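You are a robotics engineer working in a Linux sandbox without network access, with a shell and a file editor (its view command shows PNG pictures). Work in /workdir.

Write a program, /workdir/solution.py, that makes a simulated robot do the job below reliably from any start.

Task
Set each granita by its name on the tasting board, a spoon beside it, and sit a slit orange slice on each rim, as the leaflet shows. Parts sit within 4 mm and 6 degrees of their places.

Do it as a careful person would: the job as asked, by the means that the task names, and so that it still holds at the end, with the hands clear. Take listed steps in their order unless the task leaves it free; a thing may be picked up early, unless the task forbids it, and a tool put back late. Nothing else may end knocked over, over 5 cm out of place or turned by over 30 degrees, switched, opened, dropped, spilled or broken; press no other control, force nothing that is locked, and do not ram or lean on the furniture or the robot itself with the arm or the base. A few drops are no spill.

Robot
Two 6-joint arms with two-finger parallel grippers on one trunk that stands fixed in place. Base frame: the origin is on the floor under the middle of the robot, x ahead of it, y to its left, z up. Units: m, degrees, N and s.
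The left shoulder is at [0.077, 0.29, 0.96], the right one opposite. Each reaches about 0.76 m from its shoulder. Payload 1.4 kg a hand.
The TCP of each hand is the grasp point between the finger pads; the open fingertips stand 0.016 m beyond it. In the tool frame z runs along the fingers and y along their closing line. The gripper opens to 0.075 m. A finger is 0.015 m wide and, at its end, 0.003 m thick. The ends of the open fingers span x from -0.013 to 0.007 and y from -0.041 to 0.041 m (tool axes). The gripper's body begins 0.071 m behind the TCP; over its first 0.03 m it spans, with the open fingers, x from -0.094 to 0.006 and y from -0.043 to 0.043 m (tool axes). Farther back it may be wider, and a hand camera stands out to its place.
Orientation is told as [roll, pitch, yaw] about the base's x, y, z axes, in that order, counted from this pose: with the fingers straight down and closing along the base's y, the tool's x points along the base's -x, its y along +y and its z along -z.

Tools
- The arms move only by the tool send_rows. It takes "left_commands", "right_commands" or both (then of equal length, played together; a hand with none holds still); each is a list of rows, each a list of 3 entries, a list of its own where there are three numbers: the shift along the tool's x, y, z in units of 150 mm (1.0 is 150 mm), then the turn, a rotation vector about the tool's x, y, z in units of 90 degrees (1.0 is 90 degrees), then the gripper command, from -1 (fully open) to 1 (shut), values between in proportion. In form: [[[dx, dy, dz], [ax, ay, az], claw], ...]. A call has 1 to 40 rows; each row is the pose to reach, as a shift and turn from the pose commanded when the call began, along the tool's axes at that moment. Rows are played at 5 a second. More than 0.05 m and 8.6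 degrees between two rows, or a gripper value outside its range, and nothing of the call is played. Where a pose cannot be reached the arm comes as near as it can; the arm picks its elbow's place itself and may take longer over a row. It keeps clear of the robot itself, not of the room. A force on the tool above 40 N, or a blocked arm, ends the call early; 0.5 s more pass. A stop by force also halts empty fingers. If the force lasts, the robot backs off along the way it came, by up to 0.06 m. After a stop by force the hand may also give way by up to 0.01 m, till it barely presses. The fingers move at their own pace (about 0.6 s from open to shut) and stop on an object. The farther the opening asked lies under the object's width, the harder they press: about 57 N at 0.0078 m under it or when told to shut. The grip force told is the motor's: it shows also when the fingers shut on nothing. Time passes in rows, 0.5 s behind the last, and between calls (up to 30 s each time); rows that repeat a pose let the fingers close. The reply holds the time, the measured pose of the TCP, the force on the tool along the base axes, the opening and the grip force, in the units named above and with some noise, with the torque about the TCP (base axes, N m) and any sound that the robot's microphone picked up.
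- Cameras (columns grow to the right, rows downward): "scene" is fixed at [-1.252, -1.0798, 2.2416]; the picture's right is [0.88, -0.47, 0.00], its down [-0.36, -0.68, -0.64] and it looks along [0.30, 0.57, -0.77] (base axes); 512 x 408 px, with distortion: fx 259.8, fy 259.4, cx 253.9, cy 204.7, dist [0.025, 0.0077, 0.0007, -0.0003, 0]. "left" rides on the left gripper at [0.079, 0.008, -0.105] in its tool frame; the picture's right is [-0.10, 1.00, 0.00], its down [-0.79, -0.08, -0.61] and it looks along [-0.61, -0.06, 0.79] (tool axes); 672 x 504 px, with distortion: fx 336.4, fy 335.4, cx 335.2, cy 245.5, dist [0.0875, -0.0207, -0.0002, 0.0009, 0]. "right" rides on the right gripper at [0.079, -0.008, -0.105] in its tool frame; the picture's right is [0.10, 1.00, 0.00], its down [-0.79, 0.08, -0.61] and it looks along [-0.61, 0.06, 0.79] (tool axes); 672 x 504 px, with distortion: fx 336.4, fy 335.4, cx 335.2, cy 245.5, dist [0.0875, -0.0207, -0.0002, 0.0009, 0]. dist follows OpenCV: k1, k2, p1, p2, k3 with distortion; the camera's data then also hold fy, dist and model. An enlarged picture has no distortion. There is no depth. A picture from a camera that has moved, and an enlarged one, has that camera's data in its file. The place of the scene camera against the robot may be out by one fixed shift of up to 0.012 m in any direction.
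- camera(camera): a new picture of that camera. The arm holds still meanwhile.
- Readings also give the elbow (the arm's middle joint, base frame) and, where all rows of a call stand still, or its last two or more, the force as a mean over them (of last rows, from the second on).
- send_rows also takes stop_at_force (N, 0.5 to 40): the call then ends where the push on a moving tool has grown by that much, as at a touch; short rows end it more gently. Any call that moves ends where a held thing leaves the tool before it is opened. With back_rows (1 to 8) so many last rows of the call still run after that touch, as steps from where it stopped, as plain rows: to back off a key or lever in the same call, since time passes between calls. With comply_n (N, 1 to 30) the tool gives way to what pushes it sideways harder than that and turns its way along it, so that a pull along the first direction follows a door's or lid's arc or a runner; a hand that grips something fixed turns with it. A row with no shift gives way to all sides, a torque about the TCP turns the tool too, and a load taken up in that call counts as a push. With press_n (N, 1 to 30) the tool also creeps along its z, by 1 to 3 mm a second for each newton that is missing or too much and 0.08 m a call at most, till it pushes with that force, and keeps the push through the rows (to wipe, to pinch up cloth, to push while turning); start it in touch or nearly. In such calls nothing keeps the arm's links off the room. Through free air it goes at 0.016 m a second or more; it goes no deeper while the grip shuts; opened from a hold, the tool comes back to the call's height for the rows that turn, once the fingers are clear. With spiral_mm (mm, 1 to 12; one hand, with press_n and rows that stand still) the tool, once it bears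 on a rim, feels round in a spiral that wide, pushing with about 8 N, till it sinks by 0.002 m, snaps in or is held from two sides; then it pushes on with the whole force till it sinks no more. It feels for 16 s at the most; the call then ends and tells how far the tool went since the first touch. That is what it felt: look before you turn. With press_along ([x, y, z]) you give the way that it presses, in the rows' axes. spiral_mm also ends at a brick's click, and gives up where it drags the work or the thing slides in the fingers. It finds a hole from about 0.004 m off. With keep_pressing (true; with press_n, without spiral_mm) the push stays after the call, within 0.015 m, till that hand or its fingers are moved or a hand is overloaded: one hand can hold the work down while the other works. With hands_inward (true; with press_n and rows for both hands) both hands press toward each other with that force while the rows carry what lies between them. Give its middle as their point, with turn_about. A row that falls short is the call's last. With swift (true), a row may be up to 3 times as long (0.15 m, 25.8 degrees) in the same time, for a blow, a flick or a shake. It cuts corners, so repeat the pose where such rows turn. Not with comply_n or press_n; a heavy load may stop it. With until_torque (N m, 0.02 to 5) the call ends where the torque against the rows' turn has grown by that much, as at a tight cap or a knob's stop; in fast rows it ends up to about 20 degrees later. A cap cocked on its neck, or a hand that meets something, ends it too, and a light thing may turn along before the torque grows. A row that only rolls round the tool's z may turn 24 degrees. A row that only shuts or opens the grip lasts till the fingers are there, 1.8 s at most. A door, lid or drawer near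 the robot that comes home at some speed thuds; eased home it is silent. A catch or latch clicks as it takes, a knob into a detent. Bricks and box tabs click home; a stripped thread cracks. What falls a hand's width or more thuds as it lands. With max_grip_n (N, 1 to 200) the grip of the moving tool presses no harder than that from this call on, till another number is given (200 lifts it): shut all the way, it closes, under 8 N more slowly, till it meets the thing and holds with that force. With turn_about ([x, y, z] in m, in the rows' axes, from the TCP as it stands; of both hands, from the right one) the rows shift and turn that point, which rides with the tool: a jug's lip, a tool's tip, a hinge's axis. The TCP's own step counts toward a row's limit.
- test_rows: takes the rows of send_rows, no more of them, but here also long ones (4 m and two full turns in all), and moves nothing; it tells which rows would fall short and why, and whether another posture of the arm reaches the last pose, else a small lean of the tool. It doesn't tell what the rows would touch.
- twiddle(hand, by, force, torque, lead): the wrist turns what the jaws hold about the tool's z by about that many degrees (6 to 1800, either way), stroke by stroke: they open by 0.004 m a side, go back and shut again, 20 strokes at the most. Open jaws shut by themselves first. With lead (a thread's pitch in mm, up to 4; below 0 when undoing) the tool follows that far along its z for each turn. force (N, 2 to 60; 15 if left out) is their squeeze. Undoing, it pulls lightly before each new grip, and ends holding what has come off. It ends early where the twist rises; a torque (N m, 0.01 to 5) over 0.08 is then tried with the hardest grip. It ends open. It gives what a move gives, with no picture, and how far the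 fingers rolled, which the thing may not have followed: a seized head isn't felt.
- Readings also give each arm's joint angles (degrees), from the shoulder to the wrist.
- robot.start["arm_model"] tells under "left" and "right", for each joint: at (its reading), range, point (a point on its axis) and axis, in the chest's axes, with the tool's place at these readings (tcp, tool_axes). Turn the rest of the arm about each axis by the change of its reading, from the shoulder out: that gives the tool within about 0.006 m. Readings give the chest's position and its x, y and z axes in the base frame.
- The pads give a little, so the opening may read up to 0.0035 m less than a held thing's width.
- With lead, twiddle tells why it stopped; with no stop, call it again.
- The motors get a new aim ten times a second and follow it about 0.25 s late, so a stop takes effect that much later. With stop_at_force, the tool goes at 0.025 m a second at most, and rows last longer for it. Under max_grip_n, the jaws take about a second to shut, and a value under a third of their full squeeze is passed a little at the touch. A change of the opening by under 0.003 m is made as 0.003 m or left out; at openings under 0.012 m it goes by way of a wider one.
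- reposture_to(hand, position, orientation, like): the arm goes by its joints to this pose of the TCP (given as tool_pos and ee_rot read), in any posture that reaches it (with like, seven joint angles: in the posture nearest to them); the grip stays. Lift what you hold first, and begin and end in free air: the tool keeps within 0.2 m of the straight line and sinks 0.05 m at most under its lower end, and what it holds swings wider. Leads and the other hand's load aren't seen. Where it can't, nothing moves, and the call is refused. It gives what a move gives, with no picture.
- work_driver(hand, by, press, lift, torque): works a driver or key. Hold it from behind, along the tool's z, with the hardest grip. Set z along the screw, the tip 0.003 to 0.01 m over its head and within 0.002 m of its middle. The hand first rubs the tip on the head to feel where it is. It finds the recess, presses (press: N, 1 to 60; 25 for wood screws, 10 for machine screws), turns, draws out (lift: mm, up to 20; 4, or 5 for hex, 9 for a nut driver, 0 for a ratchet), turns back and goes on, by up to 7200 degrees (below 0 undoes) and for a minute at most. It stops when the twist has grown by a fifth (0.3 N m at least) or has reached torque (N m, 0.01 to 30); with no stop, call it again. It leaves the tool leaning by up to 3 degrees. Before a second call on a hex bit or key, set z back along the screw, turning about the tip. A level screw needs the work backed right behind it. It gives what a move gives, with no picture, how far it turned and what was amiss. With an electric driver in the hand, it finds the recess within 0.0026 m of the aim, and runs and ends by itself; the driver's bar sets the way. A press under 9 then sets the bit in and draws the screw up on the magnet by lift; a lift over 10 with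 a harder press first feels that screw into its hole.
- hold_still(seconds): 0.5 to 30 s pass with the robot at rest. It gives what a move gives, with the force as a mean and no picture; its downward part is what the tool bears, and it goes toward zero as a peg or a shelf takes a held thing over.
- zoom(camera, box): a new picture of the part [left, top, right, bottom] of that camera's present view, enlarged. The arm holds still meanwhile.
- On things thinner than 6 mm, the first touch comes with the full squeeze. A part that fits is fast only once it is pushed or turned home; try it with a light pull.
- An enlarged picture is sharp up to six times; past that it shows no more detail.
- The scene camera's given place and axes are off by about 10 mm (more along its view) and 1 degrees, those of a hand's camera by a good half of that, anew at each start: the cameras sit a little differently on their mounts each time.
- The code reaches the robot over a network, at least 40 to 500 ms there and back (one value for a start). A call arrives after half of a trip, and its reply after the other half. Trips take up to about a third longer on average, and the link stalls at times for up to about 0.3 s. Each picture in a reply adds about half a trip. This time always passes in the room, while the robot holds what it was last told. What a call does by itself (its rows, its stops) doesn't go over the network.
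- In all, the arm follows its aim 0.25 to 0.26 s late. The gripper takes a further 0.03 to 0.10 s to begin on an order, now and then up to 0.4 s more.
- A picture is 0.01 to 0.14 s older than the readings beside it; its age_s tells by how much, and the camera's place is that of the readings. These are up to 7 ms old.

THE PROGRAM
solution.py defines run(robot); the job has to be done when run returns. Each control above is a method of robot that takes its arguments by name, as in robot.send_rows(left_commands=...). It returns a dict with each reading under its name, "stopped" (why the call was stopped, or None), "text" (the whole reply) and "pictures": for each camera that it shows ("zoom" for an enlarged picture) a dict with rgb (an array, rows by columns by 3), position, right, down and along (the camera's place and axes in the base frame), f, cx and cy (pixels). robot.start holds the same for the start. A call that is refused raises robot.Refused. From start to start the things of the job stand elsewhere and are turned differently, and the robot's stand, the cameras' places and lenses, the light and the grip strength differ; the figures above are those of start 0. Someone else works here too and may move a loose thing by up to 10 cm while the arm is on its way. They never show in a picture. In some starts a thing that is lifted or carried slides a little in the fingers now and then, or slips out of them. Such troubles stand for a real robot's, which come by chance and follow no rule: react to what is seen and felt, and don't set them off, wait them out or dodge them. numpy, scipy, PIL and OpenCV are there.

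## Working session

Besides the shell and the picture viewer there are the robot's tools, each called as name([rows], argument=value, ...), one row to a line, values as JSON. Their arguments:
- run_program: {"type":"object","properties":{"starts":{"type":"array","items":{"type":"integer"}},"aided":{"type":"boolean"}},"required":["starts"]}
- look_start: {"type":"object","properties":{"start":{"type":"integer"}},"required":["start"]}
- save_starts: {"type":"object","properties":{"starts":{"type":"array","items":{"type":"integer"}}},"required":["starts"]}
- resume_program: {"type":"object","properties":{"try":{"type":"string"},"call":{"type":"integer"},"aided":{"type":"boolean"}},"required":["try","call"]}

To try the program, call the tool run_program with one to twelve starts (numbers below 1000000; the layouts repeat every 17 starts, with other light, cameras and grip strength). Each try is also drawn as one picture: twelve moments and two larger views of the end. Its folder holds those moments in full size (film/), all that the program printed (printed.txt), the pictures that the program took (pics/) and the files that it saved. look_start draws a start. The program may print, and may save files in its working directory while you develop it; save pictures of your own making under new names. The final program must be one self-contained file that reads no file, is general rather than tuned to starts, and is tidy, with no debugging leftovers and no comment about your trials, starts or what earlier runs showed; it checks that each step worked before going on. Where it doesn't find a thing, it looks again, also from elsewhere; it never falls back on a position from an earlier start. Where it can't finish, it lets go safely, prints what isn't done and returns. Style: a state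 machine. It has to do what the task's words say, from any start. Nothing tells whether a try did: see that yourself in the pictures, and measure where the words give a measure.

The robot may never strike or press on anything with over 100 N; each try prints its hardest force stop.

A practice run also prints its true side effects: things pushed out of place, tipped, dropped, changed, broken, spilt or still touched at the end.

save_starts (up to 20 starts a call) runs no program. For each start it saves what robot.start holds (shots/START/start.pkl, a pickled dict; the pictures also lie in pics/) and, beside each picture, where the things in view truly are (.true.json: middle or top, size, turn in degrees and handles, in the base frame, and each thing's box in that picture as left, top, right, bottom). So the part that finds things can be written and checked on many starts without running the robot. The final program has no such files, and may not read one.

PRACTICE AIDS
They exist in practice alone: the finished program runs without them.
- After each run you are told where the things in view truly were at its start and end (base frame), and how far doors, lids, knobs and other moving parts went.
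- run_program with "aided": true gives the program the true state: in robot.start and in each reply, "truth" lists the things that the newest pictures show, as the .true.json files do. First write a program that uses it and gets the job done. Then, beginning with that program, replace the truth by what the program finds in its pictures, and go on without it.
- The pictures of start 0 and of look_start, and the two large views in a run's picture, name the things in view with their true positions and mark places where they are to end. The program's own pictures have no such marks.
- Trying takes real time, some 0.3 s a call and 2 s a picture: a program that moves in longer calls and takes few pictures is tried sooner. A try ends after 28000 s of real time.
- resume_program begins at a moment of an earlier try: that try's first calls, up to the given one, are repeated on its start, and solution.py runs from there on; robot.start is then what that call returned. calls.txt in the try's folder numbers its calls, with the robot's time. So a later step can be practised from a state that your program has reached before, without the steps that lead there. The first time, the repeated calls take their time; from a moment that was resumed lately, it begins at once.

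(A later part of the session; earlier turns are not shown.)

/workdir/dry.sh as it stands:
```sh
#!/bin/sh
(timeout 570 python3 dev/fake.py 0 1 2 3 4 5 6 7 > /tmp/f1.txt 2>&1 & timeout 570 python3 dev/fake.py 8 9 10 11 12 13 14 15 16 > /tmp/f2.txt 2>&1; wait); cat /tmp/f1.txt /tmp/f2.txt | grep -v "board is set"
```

```bash
cd /workdir && cat dev/fake.py && cat dev/log.py && cat dev/sp.py
```

```text
# kinematic stand-in: dry-runs planning and routes on the layouts
exec(open('dev/lib.py').read())
LAY=pickle.load(open('dev/layouts.pkl','rb'))
class Fake:
    class Refused(Exception): pass
    def __init__(s,st):
        s.start=pickle.load(open(f'shots/{st}/start.pkl','rb')); s.q={h:Arm(s,h).read for h in SIDE}; s.c={}; s.n=0; s.rows=0; s.p=0; s.w={h:.075 for h in SIDE}
    def rep(s):
        r={'stopped':None};s.n+=1
        for h,q in s.q.items():
            T=forward(h,q);g=SIDE[h]
            r[h+'_joint angles']=[-g*q[0],q[1],0,q[2],q[3],90+g*q[4],g*q[5]];r[h+'_tool_pos']=T[:3,3];r[h+'_ee_rot']=Rotation.from_matrix((T@DOWN)[:3,:3]).as_euler('xyz',degrees=True);r[h+'_gripper_width']=max(.003,s.w[h]);r[h+'_finger_force']=5
        return r
    def reposture_to(s,hand,position,orientation,like):
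        s.q[hand]=inverse(hand,move(position)@rz(orientation[2])@ry(orientation[1])@rx(orientation[0])@DOWN);s.c[hand]=s.q[hand].copy();return s.rep()
    def send_rows(s,left_commands=None,right_commands=None,**k):
        h='left' if left_commands else 'right';rows=left_commands or right_commands;T=forward(h,s.c[h]);last=np.eye(4);s.rows+=len(rows)
        assert len(rows)<=40
        for r in rows:
            v=twist(np.r_[np.array(r[0])*150,np.array(r[1])*90]);d=gap(last,v);assert np.linalg.norm(d[:3])<50 and np.linalg.norm(d[3:])<8.6,d;last=v
            s.c[h]=inverse(h,T@v);a=s.arms[h];c=s.c[h]-(a.aim_for(s.q[h],0)-a.sag-s.q[h]);s.q[h]=np.clip(s.q[h],c-FRICTION,c+FRICTION);s.w[h]=(1-r[2])*.0375
        return s.rep()
def pic(s,box=None): s.robot.p+=1; return s.robot.start['pictures'][s.hand]
Arm.picture=pic
locate=lambda shape,guess,views,*a,**k:(guess,Fit(0,0,.9,.9))
read_names=lambda b,v:list(FLAVOURS)
fit_mount=flavour_at=lambda a,v:None
calibrate=lambda a,v,b:(b,v)
spot_board=lambda v:T[0].pose
def ident(s,v): s.things=T[1:]; [s.look_round(r.middle()) for r in s.every('rest')]
Cell.identify=ident
_tr=Cell.travel
def tr(s,arm,q,room=22,but=None,**k):
    t=time.time(); _tr(s,arm,q,room,but,**k)
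    if time.time()-t>3: O.append('slow%.0f'%(time.time()-t))
Cell.travel=tr
_f=Cell.face
def face(s,*a,**k):
    r=_f(s,*a,**k)
    if not r: O.append('noview')
    return r
Cell.face=face
_put=Job.put
def put(s): O.append(s.thing.kind[:2]+(str(s.places.index(s.place)//3) if s.place in s.places else 'b')+s.arm.hand[0]+('%d'%round(bearing(-carry(inv(s.place.support.pose),s.end[:3,3]))) if s.thing.kind=='slice' else '')+'/%d'%np.degrees(np.arccos(-s.arm.tool()[2,2]))); return _put(s)
Job.put=put
_sl=Hands.slide
def sl(s,arm,t,g,p,sw): O.append('>%s%d'%(arm.hand[0],round(np.degrees(np.arccos(-p[2,2]))))); _sl(s,arm,t,g,p,sw)
_pw=Cell.post_watch
def pw(s,point,axis,el):
    r=_pw(s,point,axis,el); a=s.arm.partner; d=(a.tool()@a.mount)[:3,3]-point; O.append('[%.0f,%.0f,%.2f]'%(abs(wrap(2*(bearing(d)-bearing(axis))))/2,np.degrees(np.arcsin(unit(d)[2])),np.linalg.norm(d)) if r else '[NONE]'); return r
Cell.post_watch=pw
Hands.slide=sl
_tu=Job.turn
def tu(s): O.append('TURN'); return _tu(s)
Job.turn=tu
PATIENCE=3
for st in map(int,sys.argv[1:]):
    t0=time.time();T=[Thing(*t) for t in LAY[st]];O=[];r=Fake(st);j=Job(r);r.arms={a.hand:a for a in j.arms};j.run()
    print(st,*O,'calls',r.n,'rows',r.rows,'pics',r.p,'%.0fs'%(time.time()-t0),flush=True)


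import pickle,sys,time
np.set_printoptions(precision=1,suppress=True,linewidth=170)
LOG=dict(views=[],moves=[],truth={},calls=0,fits=[]); OUT=open('log.txt','w')
def say(*a): print(*a,file=OUT,flush=True)
CAL='offset gain droop wind_up base mount'.split()
def patch(owner,name):
    def deco(f):
        old=owner[name] if isinstance(owner,dict) else getattr(owner,name)
        new=functools.wraps(old)(lambda *a,**k:f(old,*a,**k))
        owner.__setitem__(name,new) if isinstance(owner,dict) else setattr(owner,name,new)
    return deco
@patch(View,'__init__')
def _(old,s,arm,p):
    old(s,arm,p); s.n=len(LOG['views']); LOG['views'].append(dict(hand=arm.hand,p=dict(p,rgb=cv2.imencode('.png',p['rgb'])[1].ravel()),read=arm.read.copy(),aim=arm.aim.copy(),width=arm.width,trim=arm.trim.copy(),tag=LOG.get('tag'),truth=dict(LOG['truth']),call=LOG['calls']))
@patch(Arm,'follow')
def _(old,s,path,learn=0.,urge=0.):
    b=s.joints(); r=old(s,path,learn,urge); LOG['moves'].append(dict(tag=LOG.get('tag'),hand=s.hand,before=b,goal=np.array(path[-1]),n=len(path),after=s.joints(),aim=s.aim.copy(),read=s.read.copy(),sag=s.sag.copy(),friction=s.friction.copy(),way=s.way.copy(),weight=s.weight,learn=learn,call=LOG['calls'])); return r
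@patch(Arm,'settle')
def _(old,s,goal,*a,**k):
    P=k.get('point',np.eye(4)); A=k.get('axes',np.eye(4))[:3,:3]; n=LOG['calls']; e=gap(goal,s.tool()@P); r=old(s,goal,*a,**k); f=gap(goal,s.tool()@P)
    say('      ~',sys._getframe(3).f_code.co_name,e[:3]@A,'>',f[:3]@A,f[3:],LOG['calls']-n); return r
@patch(Arm,'grip')
def _(old,s,*a): old(s,*a); say('   grip w%.1f f%.1f'%(s.width/MM,s.squeeze))
NAME=dict(spoon='tasting spoon',glass='granita',slice='slit',rail='garnish rail',rest='spoon rest')
def truth(n): return [t for t in LOG['truth'].values() if n in t['name']]
def rel(kind,P):
    B=JOB.board.pose; L=inv(B)@P; c=carry(L,[0,0,dict(spoon=.004,glass=.053,rail=.017,rest=.007).get(kind,0)])/MM
    s='%s yaw%.1f tilt%.1f'%(c,bearing(L[:3,0]),np.degrees(np.arccos(L[2,2])))+(' roll%.1f'%np.degrees(np.arcsin(L[2,0])))*(kind=='slice')
    if truth('tasting board') and kind in NAME:
        b=truth('tasting board')[0]; I=inv(move(b['centre'][:2]+[.768])@rz(b['yaw']))
        for t in sorted(truth(NAME[kind]),key=lambda t:np.linalg.norm(carry(I,t['centre'])/MM-c))[:1]: s+=' | true %s y%d t%d'%(carry(I,t['centre'])/MM,wrap(t['yaw']-b['yaw']+180*(kind=='spoon')),t['tilt'])
    return s
@patch(globals(),'locate')
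def _(old,shape,guess,views,spread,*a,**k):
    P,f=old(shape,guess,views,spread,*a,**k); who=sys._getframe(2).f_code.co_name
    if who in('locate_at_rest','anchor'): who=sys._getframe(3).f_code.co_name
    if who not in('discover','weigh_slice') and spread[0] not in(5,7.5):
        kind=([n for n in EDGES if EDGES[n] is shape]+['slice'])[0]; LOG['fits'].append(dict(who=who,kind=kind,guess=guess,pose=P,views=[v.n for v in views],spread=spread,match=f.match,free=[np.packbits(v.free) for v in views]))
        say('  ',who,kind,[v.n for v in views],'m%.2f s%.2f'%(f.match,f.seen),f.x[:6],rel(kind,P) if kind!='board' else '')
    return P,f
@patch(Cell,'admit')
def _(old,s,finds):
    for sc,t in finds[:finds and s.lacks(finds[0][1].kind) and COUNT[finds[0][1].kind]+2 or 0]: say('    find',t.kind,t.flavour or '','%.2f'%sc,rel(t.kind,t.pose))
    old(s,finds)
@patch(Cell,'post_watch')
def _(old,s,point,axis,el):
    r=old(s,point,axis,el); a=s.arm.partner; d=(a.tool()@a.mount)[:3,3]-point; say('   WATCH',r,a.hand,'off%.0f el%.0f d%.2f'%(np.degrees(np.arccos(abs(unit(d)@axis))),np.degrees(np.arcsin(unit(d)[2])),np.linalg.norm(d))); return r
for _n in 'survey take_stock choose pick lift transfer put push turn check review recover finish'.split():
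    @patch(Job,_n)
    def _(old,s,n=_n):
        LOG['tag']=n+' '+(s.thing.kind if s.thing else ''); t=time.process_time()
        say(f"[{LOG['calls']}]",LOG['tag'],*([s.names.get(s.place,'berth'),s.arm.hand] if n=='pick' else []))
        try: return old(s)
        except Exception as e: say('!!!',repr(e)); raise
        finally:
            if n=='check': say('   ==>',s.names.get(s.place,'berth'),'DONE' if s.place in s.done else 'not done')
            if n=='take_stock': say('    known',dict(collections.Counter(t.kind for t in s.things)),'cpu%.0f'%(time.process_time()-t))
CAP=[1500,70]; T0=time.time()
class Capped(BaseException): pass
class Spy:
    def __init__(s,r): s.r=r; s.start=r.start; s.Refused=r.Refused; s.note(r.start)
    def note(s,r):
        LOG['last']=r; new=r.get('truth') or []
        for t in new:
            one=not any(n in t['name'] for n in('tasting spoon','slice'))
            for k in [k for k,o in LOG['truth'].items() if o['name']==t['name'] and (one or np.linalg.norm(np.subtract(o['centre'],t['centre']))<.012)]:
                if one and not(JOB.held and JOB.held.flavour and JOB.held.flavour in t['name']) and np.linalg.norm(np.subtract(LOG['truth'][k]['centre'],t['centre'])[:2])>.003: say('   MOVED',t['name'],np.subtract(t['centre'],LOG['truth'][k]['centre'])/MM)
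                del LOG['truth'][k]
        for t in new: LOG['truth'][(t['name'],*t['centre'])]=t
        for l in r.get('text','').split('\n'):
            if 'sound' in l.lower(): say('   SOUND',l[:150])
        return r
    def __getattr__(s,n):
        def f(**k):
            LOG['calls']+=1
            if LOG['calls']>CAP[0] or time.time()-T0>CAP[1]*60: raise Capped()
            return s.note(getattr(s.r,n)(**k))
        return f
def run(robot):
    global JOB
    robot=Spy(robot); JOB=c=Job(robot)
    try: c.run()
    except Capped: print('CAPPED',LOG['tag'],len(c.done))
    finally: pickle.dump(dict(views=LOG['views'],moves=LOG['moves'],fits=LOG['fits'],start=robot.start,board=c.board and c.board.pose,cal={a.hand:{k:getattr(a,k) for k in CAL} for a in c.arms}),open('log.pkl','wb'))
exec(open('/workdir/dev/lib.py').read())
np.set_printoptions(precision=1)
kind=sys.argv[2]
for d in sorted(glob.glob(f'/workdir/runs/{sys.argv[1]}_*')):
    L,arms,view=run_log(os.path.basename(d)); B=L['board']; F=L['fits']; M=L['moves']; V=L['views']
    for i,f in enumerate(F):
        if f['who']=='reach_for' and f['kind']==kind and V[f['views'][0]]['tag'].startswith('pick'):
            c=V[f['views'][0]]['call']; a=arms[V[f['views'][0]]['hand']]; a.trim=np.eye(4)
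            k=next((k for k,m in enumerate(M) if m['call']>c and not m['tag'].startswith('pick')),None)
            if k is None or not M[k]['tag'].startswith('lift'): continue
            T0,T1=a.tool(M[k-1]['after']),a.tool(M[k]['before']); P=f['guess']; R=P[:3,:3]
            an=gap(np.eye(4),inv(P)@f['pose'])[:3]
            g=[x for x in F[i+1:i+12]]; 
            ih=[gap(np.eye(4),inv(x['guess'])@x['pose']) for x in g if x['who']=='look_in_hand']
            pb=[x for x in g if x['who']=='put']; ck=[x for x in g if x['who']=='inspect']
            if not ih or not ck: continue
            E=ck[0]['guess']
            print(d[-2:],c,a.hand[0],'t%2.0f'%np.degrees(np.arccos(-T0[2,2])),'at%3.0f'%((inv(P)@T0@shift(0,0,.014))[0,3]/MM),'anch',an,'gripmove',gap(T0,T1)[:3]@R,'wide',ih[1][[0,2,4]],'board',gap(E,pb[0]['pose']@inv(pb[0]['guess'])@E)[:3]@E[:3,:3] if pb else '','res',gap(E,ck[0]['pose'])[:3]@E[:3,:3])
```

```bash
cd /workdir && sed -i 's/def sl(s,arm,t,g,p,sw)/def sl(s,arm,g,p,sw)/; s/_sl(s,arm,t,g,p,sw)/_sl(s,arm,g,p,sw)/' dev/fake.py && cat dev/lib.py && cat src/20_arm.py
```

```text
import os;os.environ["OPENBLAS_NUM_THREADS"]="1"
import glob,pickle,json,sys,time
for _f in sorted(glob.glob('/workdir/src/*.py')): exec(compile(open(_f).read(),_f,'exec'))
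np.set_printoptions(precision=2,suppress=True,linewidth=170)
STARTS=[1,2,3,5,6,7,9,10,11,12,14,15]
def data(st): return pickle.load(open(f'/workdir/runs/008_start{st}/log.pkl','rb'))
def grid(ims,cols,name='m.png',sc=1):
    ims=[cv2.resize(i,None,fx=sc,fy=sc,interpolation=cv2.INTER_AREA if sc<1 else cv2.INTER_CUBIC) for i in ims]
    H=max(i.shape[0] for i in ims);W=max(i.shape[1] for i in ims)
    ims=[np.pad(i if i.ndim==3 else np.dstack([i]*3),((0,H-i.shape[0]),(0,W-i.shape[1]),(0,0))) for i in ims]
    while len(ims)%cols: ims.append(ims[0]*0)
    cv2.imwrite('/workdir/'+name,np.vstack([np.hstack(ims[i:i+cols]) for i in range(0,len(ims),cols)])[:,:,::-1])

class _R: pass
def load(st):
    out,truth,log,start=data(st); r=_R(); r.start=start; arms={h:Arm(r,h) for h in SIDE}; V=[]
    for o in out:
        a=arms[o['hand']]; a.read,a.aim,a.width=o['read'],o['aim'],o['width']; v=View(a,o['p']); v.tag=o['tag']; v.hand=a.hand; V.append(v)
    return arms,V,lambda n:[t for t in truth if n in t['name']]
def draw(v,shape,T,col=(0,255,0),im=None):
    im=v.picture['rgb'].copy() if im is None else im
    for k,L in shape(inv(T)[:3,3]):
        r=carry(T,L[:,0])
        for p,ok in zip(lens(v.picture,r),v.shows(r)): cv2.circle(im,tuple((p*16).astype(int).tolist()),14,col if ok else (0,0,255),-1,cv2.LINE_AA,4)
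    return im

def loadc(st):
    arms,V,get=load(st); cal,B=pickle.load(open(f'/workdir/dev/c{st}.pkl','rb'))
    for h,a in arms.items(): a.__dict__.update(cal[h])
    for v in V: v.mask_robot()
    t=get('board')[0]; W=B@inv(move(t['centre'][:2]+[.768])@rz(t['yaw']))
    return arms,V,get,B,W
def run_log(name):
    L=pickle.load(open(glob.glob(f'/workdir/runs/{name}*/log.pkl')[0] if '_' not in name else f'/workdir/runs/{name}/log.pkl','rb')); r=_R(); r.start=L['start']; arms={h:Arm(r,h) for h in SIDE}
    for h,a in arms.items(): a.__dict__.update(L['cal'][h])
    def view(i):
        o=L['views'][i]; a=arms[o['hand']]; a.read,a.aim,a.width,a.trim=o['read'],o['aim'],o['width'],o.get('trim',np.eye(4)); p=dict(o['p'])
        if p['rgb'].ndim<3: p['rgb']=cv2.imdecode(p['rgb'],1)
        v=View(a,p).mask_robot(); v.tag=o['tag']; v.o=o; return v
    return L,arms,view
def show(view,idx,cols=3,sc=.66):
    ims=[]
    for i in idx:
        v=view(i); im=np.ascontiguousarray(v.picture['rgb'][::-1,::-1]); cv2.putText(im,f'{i} {v.tag}',(5,22),0,.8,(0,255,255),2); ims.append(im)
    grid(ims,cols,sc=sc)
def tw(L,v):
    tb=[t for t in v.o['truth'].values() if 'tasting board' in t['name']][0]
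    return L['board']@inv(move(tb['centre'][:2]+[.768])@rz(tb['yaw']))
def fitview(L,view,f,k=0):
    v=view(f['views'][k]); v.free=np.unpackbits(f['free'][k])[:v.free.size].reshape(v.free.shape); return v
def overlay(L,view,idx,cols=2,sc=1):
    ims=[]
    for i in idx:
        v=view(i); im=None
        for f in L['fits']:
            if i in f['views']: v=fitview(L,view,f,f['views'].index(i)); im=draw(v,EDGES[f['kind']],inv(v.camera())@f['pose'],im=im)
        im=np.ascontiguousarray((v.picture['rgb'] if im is None else im)[::-1,::-1]); cv2.putText(im,f'{i} {v.tag}',(5,22),0,.8,(0,255,255),2); ims.append(im)
    grid(ims,cols,sc=sc); return ims
def tr(L,o,name,near):
    T=o['truth'].values(); b=[t for t in T if 'tasting board' in t['name']][0]; I=L['board']@inv(move(b['centre'][:2]+[.768])@rz(b['yaw']))
    return min([I@move(t['centre'])@rz(t['yaw']) for t in T if name in t['name']],key=lambda p:np.linalg.norm(p[:3,3]-near))


# ---------------------------------------------------------------- one arm

OPEN = 0.075
WORKING = np.array([0, 50, 60, 40, 0, 0.0])              # a posture in the middle of the work
FRICTION = np.array([0.6, 1.8, 1.2, 1.4, 1.35, 0.9])     # degrees that a moving joint trails its aim
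WIND_UP = np.array([0.43, 0.06, 0.06, 0.05, 0.15, 0.1])  # share of a motor's lag by which its gears wind up
GIVE = np.array([0.7, 0.7, 0.7, 5.7, 5.7, 5.7])          # degrees that a joint gives way per N m
JERK = np.array([0.1, 0.13, 0.16, 0.09, 0.09, 0.09])     # how unevenly a joint makes a small step


class Arm:
    """Moves a soft arm by joint angles, making up for friction, sag and reading errors."""

    def __init__(self, robot, hand):
        self.robot, self.hand, self.partner = robot, hand, None
        self.shaken = False          # whether a stop has left the commanded pose uncertain
        self.offset, self.gain, self.droop = np.zeros(6), np.zeros(6), 0.0
        self.wind_up, self.base = WIND_UP, np.eye(4)
        self.trim = np.eye(4)        # correction of the tool's pose that holds near the present posture
        self.friction = FRICTION.copy()
        self.sag = np.zeros(6)       # lead of the aim that is neither friction nor load
        self.way = np.zeros(6)       # direction in which each joint was last sent
        self.weight, self.load_at = 0.0, np.eye(4)
        self.opening = OPEN
        self.take(robot.start)
        self.aim = self.read.copy()
        self.told_mounts = [inv(forward(hand, self.read)) @ camera_pose(robot.start["pictures"][hand])]
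        self.mount = self.told_mounts[0]

    def take(self, reply):
        """Keep a reply's readings; the tool's pose sharpens the rounded joint angles."""
        s, a = SIDE[self.hand], reply[self.hand + "_joint angles"]
        self.read = np.array([-s * a[0], a[1], a[3], a[4], s * (a[5] - 90), s * a[6]])
        roll, pitch, yaw = reply[self.hand + "_ee_rot"]
        self.sharpen(move(reply[self.hand + "_tool_pos"]) @ rz(yaw) @ ry(pitch) @ rx(roll) @ DOWN, np.eye(4), 0.04)
        self.width, self.squeeze = reply[self.hand + "_gripper_width"], reply[self.hand + "_finger_force"]

    def sharpen(self, told, point, spread):
        weight = 1 / np.array([0.15, 0.15, 0.15, 0.06, 0.06, 0.06])
        J = jacobian(self.hand, self.read, point) * weight[:, None]
        miss = gap(forward(self.hand, self.read) @ point, told) * weight
        self.read = self.read + np.linalg.solve(J.T @ J + np.eye(6) / spread ** 2, J.T @ miss)

    def picture(self, box=None):
        """A picture, whole or enlarged; the camera pose that it tells brings the readings up to date."""
        if box is None:
            picture = self.robot.camera(camera=self.hand)["pictures"][self.hand]
        else:
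            picture = self.robot.zoom(camera=self.hand, box=box)["pictures"]["zoom"]
        told = camera_pose(picture)
        self.told_mounts.append(inv(forward(self.hand, self.read)) @ told)
        self.sharpen(told, np.median(self.told_mounts, axis=0), 0.15)
        return picture

    def lag(self):
        return np.clip(self.aim - self.read, -FRICTION, FRICTION)

    def error(self, q):
        """True joint angles less their readings, in a posture."""
        droop = self.droop * np.sin(np.radians(q[..., 1:4].sum(axis=-1, keepdims=True)))
        return self.offset + self.gain * np.sin(np.radians(q - WORKING)) + droop * [0, 0, 0, 1, 0, 0]

    def true_joints(self, read, lag):
        return read + self.error(read) - self.wind_up * lag

    def joints(self):
        return self.true_joints(self.read, self.lag())

    def tool(self, q=None):
        return self.trim @ self.base @ forward(self.hand, self.joints() if q is None else q)

    def solve(self, T):
        return inverse(self.hand, inv(self.trim @ self.base) @ T)

    def spare(self, q):
        """Degrees that each joint has left to its nearer end, by its true angle and by its reading."""
        read = q - self.error(q)
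        return np.minimum(np.minimum(q, read) - JOINT_LOW, JOINT_HIGH - np.maximum(q, read))

    def reposture(self, q):
        """Go through free air to a posture; afterwards the commanded pose is known."""
        s, aim = SIDE[self.hand], np.clip(q - self.error(q), JOINT_LOW + 1, JOINT_HIGH - 1)
        T = forward(self.hand, aim)
        like = np.array([-s * aim[0], aim[1], 0, aim[2], aim[3], 90 + s * aim[4], s * aim[5]])
        self.way, self.shaken = np.sign(aim - self.read), False
        self.finish(self.robot.reposture_to(
            hand=self.hand, position=T[:3, 3].tolist(), like=like.tolist(),
            orientation=Rotation.from_matrix((T @ DOWN)[:3, :3]).as_euler("xyz", degrees=True).tolist()), aim)

    def finish(self, reply, aim):
        """Note the end of a move. After a stop, both arms hold where they are."""
        self.take(reply)
        self.aim = aim
        if reply["stopped"]:
            for arm in (self, self.partner):
                arm.take(reply)
                arm.aim, arm.shaken = arm.read.copy(), True
            raise Setback(f"the {self.hand} arm was {reply['stopped']}")
        if self.astray():
            raise Setback(f"the {self.hand} arm did not get where it was sent")

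    def astray(self):
        return np.abs(self.aim - self.read).max() > 10

    def play(self, aims, openings=None, **options):
        """Send joint aims as rows, with steps split where a row would be too long."""
        openings = [self.opening] * len(aims) if openings is None else openings
        steps, last = [], self.aim
        for aim, opening in zip(np.clip(aims, JOINT_LOW + 0.5, JOINT_HIGH - 0.5), openings):
            d = gap(forward(self.hand, last), forward(self.hand, aim))
            n = int(max(np.linalg.norm(d[:3]) / 46, np.linalg.norm(d[3:]) / 7.6)) + 1
            steps += [(last + (aim - last) * k / n, opening) for k in range(1, n + 1)]
            last = aim
        while steps:
            base, rows = inv(forward(self.hand, self.aim)), []
            for aim, opening in steps[:40]:
                D = base @ forward(self.hand, aim)
                rows.append([(D[:3, 3] / 0.15).tolist(), (turn_of(D) / 90).tolist(),
                             float(np.clip(1 - 2 * opening / OPEN, -1, 1))])
                if np.linalg.norm(turn_of(D)) > 80:
                    break
            aim, self.opening = steps[len(rows) - 1]
            steps = steps[len(rows):]
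            self.finish(self.robot.send_rows(**{self.hand + "_commands": rows}, **options), aim)

    def aim_for(self, q, way):
        """The aim that holds a posture against sag and load, and leads it by so much of the friction."""
        lever = jacobian(self.hand, q, self.load_at)[2] * MM * np.degrees(1) if self.weight else 0
        leaning = [1, 0.65 + 0.5 * np.sin(np.radians(q[1])), 1, 1, 1, 1]
        return q - self.error(q) + self.sag + self.weight * lever * GIVE + way * self.friction * leaning

    def follow(self, path, learn=0.0, urge=0.0):
        """Run along true joint angles, one per row; learn is how far to trust the end for the next move."""
        path = np.vstack([self.joints(), path])
        busy = np.abs(path - path[0]).max(axis=0) > 0.04
        aims = []
        for before, q in zip(path, path[1:]):
            self.way = np.where(busy & (np.abs(q - before) > 0.003), np.sign(q - before), self.way)
            aims += [self.aim_for(before, 0.6 * self.way)] * (not aims)
            aims.append(self.aim_for(q, self.way * np.where(busy, 1 + urge, 0.6)))
        self.play(aims + aims[-1:])
        moved = busy & (np.abs(self.joints() - path[0]) > 0.05)
        extra = np.clip(self.aim - self.aim_for(self.joints(), self.way), -0.8, 0.8) * moved * learn
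        self.sag += 0.7 * extra
        self.friction = np.clip(self.friction + 0.3 * self.way * extra, 0.5 * FRICTION, 1.6 * FRICTION)
        return busy & ~moved

    def sweep(self, knots, speed=30.0, learn=0.3):
        """Pass through close-set postures at an even pace in mm a row, easing in and out."""
        knots = np.vstack([self.joints(), knots])
        tools = forward(self.hand, knots)
        steps = gap(tools[:-1], tools[1:])
        along = np.r_[0, np.cumsum(1e-6 + np.max([
            np.linalg.norm(steps[:, :3], axis=1), 5 * np.linalg.norm(steps[:, 3:], axis=1),
            0.2 * speed * np.abs(np.diff(knots, axis=0)).max(axis=1)], axis=0))]
        n = int(along[-1] / speed + min(3, along[-1] / 4)) + 1
        pace = np.minimum(1, np.minimum(np.arange(1, n + 1) / 3, (np.arange(n, 0, -1) / 4) ** 1.5))
        at = np.cumsum(pace) / pace.sum() * along[-1]
        self.sag *= 0.5 + 0.5 * np.exp(-along[-1] / 200)
        self.follow(np.array([np.interp(at, along, j) for j in knots.T]).T, learn)

    def line(self, A, B):
        """Postures along the direct way between two tool poses, which curves round the shoulder."""
        axis = move(shoulder(self.hand))
        round_by = wrap(bearing((inv(axis) @ B)[:3, 3]) - bearing((inv(axis) @ A)[:3, 3]))
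        d, rest = gap(A, B), gap(A, swung(B, axis, -round_by))
        shares = np.linspace(0, 1, int(max(np.linalg.norm(d[:3]) / 10, np.linalg.norm(d[3:]) / 4)) + 2)[1:]
        return self.solve(swung(np.array([nudge(A, rest * share) for share in shares]), axis, round_by * shares))

    def glide(self, T, speed=8.0, learn=0.6):
        knots = self.line(self.tool(), T)
        if self.spare(knots[-1]).min() < -1:
            raise Setback(f"the way is beyond the {self.hand} arm's reach")
        self.sweep(knots, speed, learn)

    def settle(self, goal, within, point=np.eye(4), axes=np.eye(4), tries=7):
        """Nudge as few joints as will do until a frame on the tool is at its goal, within 2 degrees and mm along axes."""
        weight = linalg.block_diag(axes[:3, :3].T / np.c_[list(within)], np.eye(3) / 2)
        used = np.array(list(itertools.product((0, 1), repeat=6))[1:])
        urge = np.zeros(6)
        for _ in range(tries):
            q = self.joints()
            miss = weight @ gap(self.tool() @ point, goal)
            if np.abs(miss).max() < 1:
                break
            J = weight @ jacobian(self.hand, q, point)
            K = np.swapaxes(J * used[:, None], 1, 2)
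            steps = np.linalg.solve(K @ J * used[:, None] + 0.03 * np.eye(6), (K @ miss)[..., None])[..., 0]
            costs = np.sum((miss - steps @ J.T) ** 2, axis=1) + used @ (JERK * np.linalg.norm(J, axis=0)) ** 2
            barred = (self.spare(q + steps) < np.minimum(1.5, self.spare(q) - 0.05)).any(axis=1)
            step = steps[np.argmin(costs + 1e3 * (barred | (np.abs(steps).max(axis=1) < 0.06)))]
            urge = urge * (np.sign(step) == self.way)
            stuck = self.follow([q + 0.6 * step, q + step], 0.65, urge)
            urge = (urge + 0.1) * stuck

    def jaws(self, opening, rows=1):
        """Set the fingers' opening, in several rows to let go gently; the joints rest meanwhile."""
        self.play([self.aim_for(self.joints(), 0.4 * self.way)] * (rows + 1),
                  list(np.linspace(self.width, opening, rows + 1)[1:]) + [opening])

    def grip(self, force):
        self.play([self.aim_for(self.joints(), 0.4 * self.way)])
        self.play([self.aim] * 4, [0.0] * 4, max_grip_n=force)

    def holds(self):
        return self.opening == 0 and self.width > 0.0009 and self.squeeze > 0.8


def camera_pose(picture):
    U, _, V = np.linalg.svd(np.c_[picture["right"], picture["down"], picture["along"]])
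    T = move(picture["position"])
    T[:3, :3] = U @ V
    return T
```

```bash
cd /workdir && ./dry.sh
```

```text
0 sp1r/41 sp0l/42 sp2r/35 sp3r/35 gl0r/59 gl2r/54 gl1l/54 gl3r/50 gl1l/54 sl1l25/63 [5,29,0.36] >r60 sl0l20/63 [10,29,0.36] >l55 sl2l40/63 [5,29,0.36] >r45 sl3r40/56 [35,29,0.36] >r45 calls 521 rows 4928 pics 202 33s
1 noview sp0l/41 sp1r/0 sp2r/0 sp3r/12 slow3 slow3 gl0r/34 gl2r/35 gl3l/59 gl1l/65 sl0r0/43 [14,29,0.36] sl1r0/32 [1,29,0.36] sl2r0/24 [1,29,0.36] sl3r0/24 [1,29,0.36] calls 416 rows 4028 pics 176 44s
2 sp0r/53 sp1r/41 sp2r/35 sp3r/29 gl0r/64 gl2r/45 gl1l/49 gl3r/55 gl1l/50 sl0l20/59 [9,29,0.36] >l45 sl1l20/59 [9,29,0.36] >l70 sl2l25/63 [11,29,0.36] >r45 sl3r45/52 [29,29,0.36] >r45 calls 507 rows 4792 pics 200 27s
3 sp1r/47 sp2r/41 sp3r/41 spbr/11 sp0l/48 gl0r/69 gl2r/55 gl3r/60 gl1l/64 sl1l35/63 [7,29,0.36] >r70 sl2r60/63 [27,29,0.36] >r75 sl0l30/63 [3,29,0.36] TURN >l70 sl3r45/63 [42,15,0.36] >r70 calls 554 rows 5239 pics 203 26s
4 sp0l/42 sp1r/41 sp2r/35 sp3r/35 gl0r/59 gl2r/45 slow3 gl3r/55 gl1l/54 sl0l20/63 [10,29,0.36] >l55 sl1l25/63 [10,29,0.36] >r60 sl2l40/63 [5,29,0.36] >r45 sl3r40/59 [35,29,0.36] >r45 calls 495 rows 4710 pics 191 32s
5 sp0r/42 sp2r/35 sp1r/35 sp3r/35 gl0l/49 gl1l/59 gl3r/55 gl0r/54 gl2r/40 sl1l30/63 [1,29,0.36] >r50 sl0l20/63 [9,29,0.36] >l70 sl2r45/59 [29,29,0.36] >r45 sl3r35/55 [54,29,0.43] >r45 calls 496 rows 4686 pics 202 39s
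6 sp3r/35 sp1r/41 sp0l/41 sp2r/35 gl1r/54 gl0l/55 gl2r/44 slow3 gl3r/60 gl1l/54 sl0l20/63 [9,29,0.36] >l50 sl1l20/63 [9,29,0.36] >l70 sl2l35/63 [6,29,0.36] >r50 sl3r45/55 [29,29,0.36] >r45 calls 499 rows 4659 pics 200 45s
7 sp0l/41 sp1r/47 sp2r/35 sp3r/35 gl1r/54 gl2l/64 gl0l/50 gl1l/60 gl3r/45 gl2r/60 sl1l25/59 [5,29,0.36] >r70 sl2l35/63 [5,29,0.36] >r50 sl0l25/59 [10,29,0.36] >l55 sl3r45/63 [30,29,0.36] >r45 calls 551 rows 5260 pics 219 46s
8 sp3r/35 sp1r/41 sp0l/42 sp2r/35 gl0r/64 gl2r/45 gl3r/50 gl1l/54 sl0l20/63 [9,29,0.36] >l60 sl1l25/63 [11,29,0.36] >r60 sl2l45/63 [1,29,0.36] >r50 sl3r45/51 [44,15,0.36] >r50 calls 487 rows 4630 pics 189 28s
9 sp1r/35 sp2r/35 sp3r/35 spbr/36 sp0l/37 gl0r/64 gl2r/60 gl1l/49 gl3r/55 gl1l/50 sl0l20/59 [7,29,0.36] >l45 sl1l20/63 [7,29,0.36] >l70 sl2l30/63 [2,29,0.36] >r50 sl3r45/55 [43,15,0.36] >r45 calls 527 rows 5049 pics 211 33s
10 sp1l/53 sp0l/35 sp2r/53 sp3r/41 gl2r/59 gl0l/64 gl2l/64 gl1l/55 gl3r/60 gl2r/59 sl1l35/63 [5,29,0.36] TURN >l65 sl0l40/59 [5,22,0.36] >l75 sl2l40/63 [10,29,0.36] >r75 sl3r65/63 [25,29,0.36] >r75 calls 571 rows 5451 pics 218 27s
Not done: the passion fruit spoon, the passion fruit glass, the passion fruit slice, the raspberry glass, the raspberry slice, the mint glass, the mint slice, the coffee glass, the coffee slice
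11 sp2r/47 sp1r/48 sp3r/41 spbr/36 calls 271 rows 3011 pics 162 30s
12 sp1r/41 sp2r/35 sp3r/35 spbr/36 sp0l/35 gl0r/64 gl2r/40 gl3r/55 gl1l/49 sl0l20/63 [10,29,0.36] >l45 sl1l20/63 [5,29,0.36] >l75 sl2l30/63 [0,29,0.36] >r45 sl3r45/51 [30,29,0.36] >r45 calls 508 rows 4746 pics 200 33s
13 sp1r/41 sp0l/42 sp2r/35 sp3r/35 gl1r/54 gl0l/50 gl1l/55 gl2r/44 gl3r/55 sl2l30/63 [1,29,0.36] >r50 sl0l20/63 [9,29,0.36] >l45 sl1l20/63 [6,29,0.36] >l70 sl3r45/59 [29,29,0.36] >r45 calls 503 rows 4757 pics 200 38s
14 sp1r/35 sp2r/35 sp0r/41 sp3r/35 gl0r/54 gl1l/59 gl2r/65 gl3r/50 sl1l20/63 [7,29,0.36] >r50 sl3r35/59 [52,29,0.43] >r45 sl0l15/63 [12,29,0.36] >l60 sl2r45/63 [27,29,0.36] >r45 calls 478 rows 4520 pics 185 35s
15 sp0l/41 sp1l/47 sp2r/47 sp3r/41 gl2r/59 gl0l/64 gl2r/59 gl3r/55 gl1l/54 sl0l40/63 [6,22,0.36] >l75 sl1l35/63 [11,29,0.36] TURN >l65 sl2l45/63 [1,29,0.36] >r70 sl3r60/63 [31,22,0.36] >r75 calls 545 rows 5141 pics 203 34s
16 sp0l/42 sp1r/41 sp2r/35 sp3r/35 gl1r/54 gl2l/59 gl0l/50 gl1l/50 gl3r/45 gl2r/45 sl0l25/55 [4,29,0.36] >l50 sl2l30/63 [1,29,0.36] >r50 sl1l20/63 [6,29,0.36] >l70 sl3r45/55 [29,29,0.36] >r45 calls 544 rows 5169 pics 221 39s
```

```bash
cd /workdir && cat src/75_plan.py src/70_space.py
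```

```text
# ---------------------------------------------------------------- choosing grips and the order of work

# Poses are those of the tool in a thing's frame, turns are the thing's symmetries, opening is the fingers' gap
# beside it, lift is how far it is raised and approach from how far the fingers come; force and weight are in N.
Grips = collections.namedtuple("Grips", "poses costs turns opening lift approach force weight")


def fingertip(tilt):
    """The tool tilted toward +x, with the lower corner of its fingertips at the origin."""
    return ry(-tilt) @ DOWN @ shift((np.interp(tilt, [-10, 10], [END_WIDTH, 0]) - FINGER_FACE) * MM, 0, -FINGER_END * MM)


def spoon_grips():
    """Across the handle's arch, from either end."""
    along, heading, tilt, lean, depth = combinations((-32, -20, -8), (0, 180), range(-30, 61, 6), (-10, 0, 10), (5.5, 4))
    poses = shift(along * MM, 0, 0.006) @ rz(heading) @ rx(lean) @ shift(0, 0, -depth * MM) @ fingertip(tilt)
    costs = ((along + 5) / 16) ** 2 + np.abs(lean) / 5 + np.maximum(0, tilt - 40) / 15 + np.maximum(0, 20 - tilt) / 40
    return Grips(poses, costs + 1.5 * (5.5 - depth), np.eye(4)[None], 0.016, 0.02, 0.02, 25, 0.1)


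def glass_grips():
    """A pinch on the wall at either side, between the rim and the granita."""
    side, tilt = combinations((1, -1), range(10, 71, 5))
    ahead, depth = np.interp(tilt, [15, 35, 50, 60, 70], [-6, -2.5, 1.5, 5, 9]), np.interp(tilt, [45, 60, 70], [14, 12, 10])
    poses = (shift(0, side * (RIM_RADIUS - 1) * MM, RIM_HEIGHT * MM) @ rx(-4 * side)
             @ shift(ahead * MM, 0, -depth * MM) @ fingertip(tilt))
    costs = np.interp(tilt, [10, 35, 55, 60, 65, 70], [1.2, 0, 1, 1.8, 4, 9])
    return Grips(poses, costs, rz(np.arange(0, 360, 8)), 0.014, 0.026, 0.03, 30, 1.8)


def slice_grips():
    """By the faces above the slit, since a grip across the peel would crush it."""
    tilt = np.arange(-20.0, 69, 4)
    poses = rx(-90) @ shift(-0.002, 0, 0.006) @ fingertip(tilt)
    return Grips(poses, np.abs(tilt - 25) / 30, ry(np.array([0, 180])), 0.012, 0.033, 0.03, 6, 0.0)


def rim_pushes():
    """Open fingers astride a glass's wall, with their ends square against a slice that is at its place."""
    tilt = np.arange(35.0, 76, 5)
    depth, slant = np.interp(tilt, [45, 50, 75], [10, 9.5, 4.4]), np.radians(tilt)
    front = np.minimum(depth / np.tan(slant), END_WIDTH * np.cos(slant))
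    poses = shift((1.5 - RIM_RADIUS) * MM, -(front + 5) * MM, (RIM_HEIGHT - depth) * MM) @ rz(90) @ fingertip(tilt)
    return Grips(poses, np.abs(tilt - 45) / 15, np.eye(4)[None], 0.015, 0.0, 0.03, 0, 0.0)


PUSHES, RUN_UP = rim_pushes(), 12    # a push begins so many degrees of the rim behind the slice
GRIPS = {"spoon": spoon_grips(), "glass": glass_grips(), "slice": slice_grips()}


def backed_off(tools, by):
    """Tool poses moved as nearly upward as the fingers can go without crossing what is between them."""
    closing = tools[..., :3, 1]
    return move(by * unit(UP - closing * closing[..., 2:])) @ tools


def grip_costs(arm, grips, poses, things):
    """What each grip (rows) costs with a thing in each of some poses (columns)."""
    tools = poses[None] @ grips.poses[:, None]
    q = arm.solve(np.array([tools, backed_off(tools, grips.approach), shift(0, 0, grips.lift) @ tools]))
    costs = unsteadiness(arm, q).max(axis=0)
    room = np.where(np.isfinite(costs), 99.0, -9.0)
    for level in q:
        left = room > -2
        room[left] = np.minimum(room[left], clearance(arm, level[left], grips.opening, things))
    left = room > -2
    costs = np.where(left, costs + 3 * np.exp(-room / 2), np.inf)
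    costs[left] += 2.5 * (line_of_sight(arm, q[1][left], tools[left][:, :3, 3], things, 0.025) < 1)
    return costs + grips.costs[:, None] / 2


class Place(Thing):
    """Where a thing can rest on a support.

    Swings are angles round the support at which it may be set down instead, if the support is then turned.
    """

    def __init__(self, kind, support, local, flavour=None, swings=(0,)):
        self.kind, self.support, self.local, self.flavour, self.swings = kind, support, local, flavour, np.array(swings)

    @property
    def pose(self):
        return self.support.pose @ self.local

    def ends(self):
        """The poses in which a thing may be set down, and what each costs."""
        turns = GRIPS[self.kind].turns
        poses = (self.support.pose @ rz(self.swings) @ self.local)[:, None] @ turns
        return poses.reshape(-1, 4, 4), np.repeat(3 * (self.swings != 0) + self.swings / 15, len(turns))

    def blockers(self, things):
        points = carry(self.support.pose @ rz(self.swings) @ self.local, np.vstack([hull(self.kind), hull(self.kind) / 2]))
        return [thing for thing in things if thing.kind == self.kind and distance(points, [thing], 0).min() < 4]

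    def costs(self, arm, things):
        poses, extra = self.ends()
        return (grip_costs(arm, GRIPS[self.kind], poses, things) + extra).min(axis=1)


def spot_of(thing):
    return Place(thing.kind, Thing("table", np.eye(4)), thing.pose)


REGRIP = 7.0    # what it costs to set a thing down on the way
LATER = 60.0    # what it costs to leave a thing for which there is no way as yet


def next_move(arms, loose, places, berths, things, whim):
    """The thing to move, the place to take it to and the arm to do it, or None.

    The place is a berth if the thing cannot get to its own in one grip. The choice looks ahead, so that
    the rest can be placed too. Whim gives a random cost to each grip of a thing that has given trouble.
    """
    stops = places + berths

    def table(place, but):
        return np.array([place.costs(arm, [thing for thing in things if thing not in but]) for arm in arms])

    blockers = [stop.blockers(things) for stop in stops]
    ends = np.array([table(stop, but) for stop, but in zip(stops, blockers)])
    now = np.array([(table(spot_of(thing), [thing]) + whim(thing) + ends).min(axis=2) for thing in loose])
    later = np.array([(table(spot_of(thing), loose) + ends).min(axis=(1, 2)) for thing in loose])
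    now[np.array([[but not in ([], [thing]) for but in blockers] for thing in loose])] = np.inf
    hops = np.array([(end + ends).min(axis=(1, 2)) + REGRIP for end in ends])
    misfit = np.array([[0 if thing.flavour == place.flavour else np.inf for place in places] for thing in loose])

    def onward(filled):
        """Cost from each stop to each place, by way of stops that are free."""
        free = np.array([not but and not stop.blockers(filled) for stop, but in zip(stops, blockers)])
        return csgraph.shortest_path(np.where(free[:, None], hops, np.inf))[:, :len(places)]

    first, options = now[..., None] + onward([])[:, None], []
    for k, place in enumerate(places):
        rest = np.minimum((later[..., None] + onward([place])).min(axis=1) + misfit, LATER)
        for i, thing in enumerate(loose):
            others = np.delete(np.delete(rest, i, axis=0), k, axis=1)
            stop, arm = np.unravel_index(first[i, ..., k].argmin(), now.shape[1:])
            total = first[i, stop, arm, k] + misfit[i, k] + others[optimize.linear_sum_assignment(others)].sum()
            options.append((total, thing, stops[stop], arms[arm]))
    best = min(options, key=lambda option: option[0])
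    return best[1:] if np.isfinite(best[0]) else None


# ---------------------------------------------------------------- free space

# A solid is (low corner, high corner) in mm: a box if these are x, y, z, a ring or disc if they are radius, z.
SOLIDS = {
    "spoon": [((-59, -5, 0), (-25, 5, 6)), ((-25, -3, 3), (22, 3, 8.5)), ((22, -12.3, 0), (59, 12.3, 8))],
    "glass": [((35.4, 70), (37.8, 86)), ((-9, 37), (36.3, 69)), ((-9, 69), (25, 78)), ((-9, 78), (20, 90)),
              ((-9, 78), (18.5, 96)), ((-9, 78), (16, 102)), ((-9, 78), (11, 107)), ((-9, 0), (8, 40)), ((-9, 0), (28, 4))],
    "slice": [((-9, -1.5), (16, 1.5))],
    "garnish": [((-9, -7), (20, 7))],
    "rail": [((-75, -22, 0), (75, 22, 4)), ((-70, -1, 0), (70, 1, 34))],
    "rest": [((-85, -52, 0), (85, 52, 5)), ((-80, 28, 0), (80, 51, 14)), ((-80, -51, 0), (80, -41, 14))],
    "board": [((-245, -75, -18), (245, 75, -4)), ((-245, 63, -4), (245, 75, 0)), ((-245, -75, -4), (245, -63, 0))]
    + [((-243.5 + k * PITCH, -75, -4), (min(245, -156.5 + k * PITCH), 75, 0)) for k in range(5)],
    "backdrop": [((-260, 110 + z / 5, z), (260, 300, z + 70)) for z in range(-20, 200, 70)] + [((-900, 300, 0), (900, 900, 900))],
    "robot": [((-120, -435, 0), (172, 435, 867)), ((-120, -80, 0), (60, 80, 1700)),
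              ((0, 245, 0), (115, 355, 1000)), ((0, -355, 0), (115, -245, 1000))],
    "hand": [((-30, -15, -15), (7, 15, 15)), ((-75, -35, -62), (7, 35, -15)), ((-100, -56, -104), (12, 56, -60)),
             ((-94, -50, -216), (6, 50, -104)), ((0, -26, -148), (102, 26, -96))],
    "forearm": [((-295, -50, -110), (50, 50, 50))],
    "upper arm": [((-55, -50, -290), (55, 50, 50))],
}
SKYLINE = TABLE + 0.125   # nothing that stands on the table is taller


@functools.cache
def hull(kind):
    """Points on a kind of thing that span its solids."""
    return np.vstack([np.array(list(itertools.product(*zip(low, high)))) * MM if len(low) == 3 else
                      np.vstack([circle(high[0], z, 14)[:, 0] for z in (low[1], high[1])]) for low, high in SOLIDS[kind]])


def distance(points, things, floor=TABLE):
    """Distance in mm from each point to the table or the nearest of the things."""
    flat = points.reshape(-1, 3)
    least = (flat[:, 2] - floor) / MM
    for thing in things:
        size = np.linalg.norm(hull(thing.kind), axis=1).max()
        near = np.flatnonzero(np.sum((flat - thing.pose[:3, 3]) ** 2, axis=1) < (size + 0.075) ** 2)
        local = carry(inv(thing.pose), flat[near]) / MM
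        if len(SOLIDS[thing.kind][0][0]) == 2:
            local = np.c_[np.hypot(local[:, 0], local[:, 1]), local[:, 2]]
        for low, high in SOLIDS[thing.kind] * bool(len(near)):
            out = np.maximum(low - local, local - high)
            least[near] = np.minimum(least[near], np.linalg.norm(np.maximum(out, 0), axis=1) + np.minimum(out.max(axis=1), 0))
    return least.reshape(points.shape[:-1])


def hand_balls(width):
    """Balls (x, y, z, radius in mm) that cover the hand, with more room the farther from the fingertips."""
    balls = []
    for z in (12.5, 8, 2, -5, -13, -23, -35, -48, -63):
        r = np.interp(-z, [-14, 0, 13, 32, 63], [1.4, 2.5, 3.7, 7.5, 13])
        for x in np.linspace(FINGER_FACE - r, FINGER_FACE - END_WIDTH + 0.9 * (z - FINGER_END) + r, 4 + (z < 0)):
            balls += [(x, side * (width / MM / 2 + r), z, r + max(0, -z - 13) * 0.08) for side in (1, -1)]
    balls += [(x, y, -82, 22) for x in (-10, -44, -78) for y in (-34, 0, 34)]
    balls += [(-44, 0, -120, 40), (-44, 0, -166, 50), (76, 0, -122, 26), (42, 0, -130, 14), (12, 0, -130, 14)]
    return np.array(balls)


def clearance(arm, q, width, things, load=None):
    """Least room in mm that hand, arm and load (points in tool axes) have in each posture."""
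    balls = hand_balls(width)
    if load is not None:
        balls = np.vstack([balls, np.c_[load / MM, np.zeros(len(load))]])
    elbow, end = (link[:, None, :3, 3] for link in links(arm.hand, q)[:2])
    forearm = elbow + (end - elbow) * np.linspace(0, 1, 4)[:, None]
    points = np.concatenate([carry(arm.tool(q), balls[:, :3] * MM), forearm], axis=1)
    return (distance(points, things) - np.r_[balls[:, 3], 55, 45, 45, 50]).min(axis=1)


def limbs(arm):
    """An arm as things that are in the other's way."""
    elbow, end, _, tool = links(arm.hand, arm.joints())
    return [Thing("upper arm", elbow), Thing("forearm", end), Thing("hand", tool)]


def line_of_sight(arm, q, point, things, beyond):
    """Least room in mm round the camera's line to a point, from so far off that point."""
    eyes = (arm.tool(q) @ arm.mount)[:, :3, 3]
    return distance(np.linspace(point + beyond * unit(eyes - point), eyes, 22), things, 0).min(axis=0)


def strain(arm, q):
    """How awkward postures are: near the joints' ends, nearly stretched or with the wrist twisted."""
    spare = arm.spare(q)
    cost = np.sum(np.maximum(0, 1 - spare / [15, 15, 25, 14, 18, 14]) ** 2 * [3, 3, 8, 3, 3, 3], axis=-1)
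    cost += np.sum((q[..., 4:] / 150) ** 2, axis=-1)
    return np.where(spare.min(axis=-1) > 1.5, cost + 3 * np.maximum(0, 4 - spare.min(axis=-1)), np.inf)


def unsteadiness(arm, q):
    """Strain for fine work, which suffers well before the elbow is straight."""
    return strain(arm, q) + np.maximum(0, 60 - q[..., 2]) ** 2 / 250


def stations(arm, q, level=False):
    """A posture, and others that are raised from it and drawn back toward the shoulder, the lowest first."""
    T = arm.tool(q)
    back = unit((shoulder(arm.hand) - T[:3, 3]) * [1, 1, 0])
    rise, pull = np.array([(15, 0), (15, 70), (35, 10), (35, 70), (35, 130), (35, 190), (80, 25), (80, 90), (130, 45), (130, 110)]).T * MM
    raised = arm.solve(move(rise[:, None] * UP + pull[:, None] * back) @ T)
    raised = np.vstack([raised] + [q - [0, lift, -0.5 * lift, 0.3 * lift, 0, 0] for lift in (12, 25) if not level])
    return [q] + list(raised[strain(arm, raised) < 12])


def route(arm, goal, things, room, load=None, level=False):
    """Postures that lead to a goal posture with so much room; level keeps a load upright.

    A loaded hand takes the shortest way. An empty one keeps over the skyline where it can.
    """
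    def leg(a, b):
        return arm.line(arm.tool(a), arm.tool(b)) if level else np.linspace(a, b, int(length(a, b) / 12) + 2)[1:]

    def length(a, b):
        return np.linalg.norm((a - b) * [10, 9, 6, 4, 3, 2])

    def keeps(values, wanted, gone, slope):
        ramps = np.minimum(values[0] + slope * gone, values[-1] + slope * (gone[-1] - gone))
        return (values >= np.minimum(wanted, ramps - 1.5)).all()

    def ways(detours):
        for first, second in pairs:
            direct = leg(first, second)
            for via in stations(arm, direct[len(direct) // 2], level)[1:] if detours else [second]:
                yield np.vstack([start, leg(start, first), leg(first, via), leg(via, second), leg(second, goal)])

    start = arm.joints()
    pairs = sorted(itertools.product(stations(arm, start, level), stations(arm, goal, level)),
                   key=lambda pair: 1.2 * length(start, pair[0]) + length(*pair) + 1.2 * length(pair[1], goal))
    for high, detours, wanted in [(load is None, False, room), (False, False, room), (False, False, room / 2),
                                  (False, True, room), (False, True, room / 3)]:
        for knots in ways(detours):
            tips = arm.tool(knots)[:, :3, 3] / MM
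            gone = np.r_[0, np.cumsum(np.linalg.norm(np.diff(tips, axis=0), axis=1))]
            if (keeps(arm.spare(knots).min(axis=1), 2, gone, 0) and np.abs(np.diff(knots, axis=0)).max() < 25
                    and keeps(tips[:, 2], high * SKYLINE / MM, gone, 0.5)
                    and keeps(clearance(arm, knots, arm.width, things, load), wanted, gone, 0.15)):
                return knots[1:]
    raise Setback(f"the {arm.hand} arm has no free way")


def viewpoint(arm, at, things, reach=0.26, elevation=60, heading=None, roll=None, floor=TABLE, room=24, squints=(0,)):
    """The posture for seeing a point clear of the fingers that is nearest to the wishes given, or None.

    Several headings may be given, if they serve equally well. Squints put the point to the picture's side.
    """
    headings, elevations, rolls, scales, squints = combinations(
        range(-165, 166, 15), range(15, 91, 7), range(-110, 111, 22), (0.85, 1, 1.2, 1.5, 1.9), squints)
    tools = (move(at) @ rz(headings) @ ry(elevations - 90) @ rz(rolls) @ shift(0, 0, reach * scales)
             @ rx(squints) @ ry(17) @ DOWN @ move(-arm.mount[:3, 3]))
    q = arm.solve(tools)
    cost = np.abs(elevations - elevation) / 10 + 6 * np.abs(np.log(scales)) + np.abs(q - arm.joints()).max(axis=1) / 120
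    cost += (np.abs(q[:, 4]) + np.abs(squints)) / 100 + (np.abs(rolls) / 100 if roll is None else np.abs(rolls - roll) / 15)
    cost += 2 * strain(arm, q) + (0 if heading is None else np.abs(wrap(headings[:, None] - heading)).min(axis=1) / 15)
    order = np.argsort(cost)[:min(600, np.isfinite(cost).sum())]
    for k in range(0, len(order), 50):
        batch = q[order[k:k + 50]]
        balls = hand_balls(arm.width) * MM
        lowest = (carry(arm.tool(batch), balls[:, :3])[..., 2] - balls[:, 3]).min(axis=1)
        free = (lowest > floor) & (clearance(arm, batch, arm.width, things) > room)
        free &= line_of_sight(arm, batch, at, things, 0.065) > 10
        if free.any():
            return batch[free][0]
    return None
```

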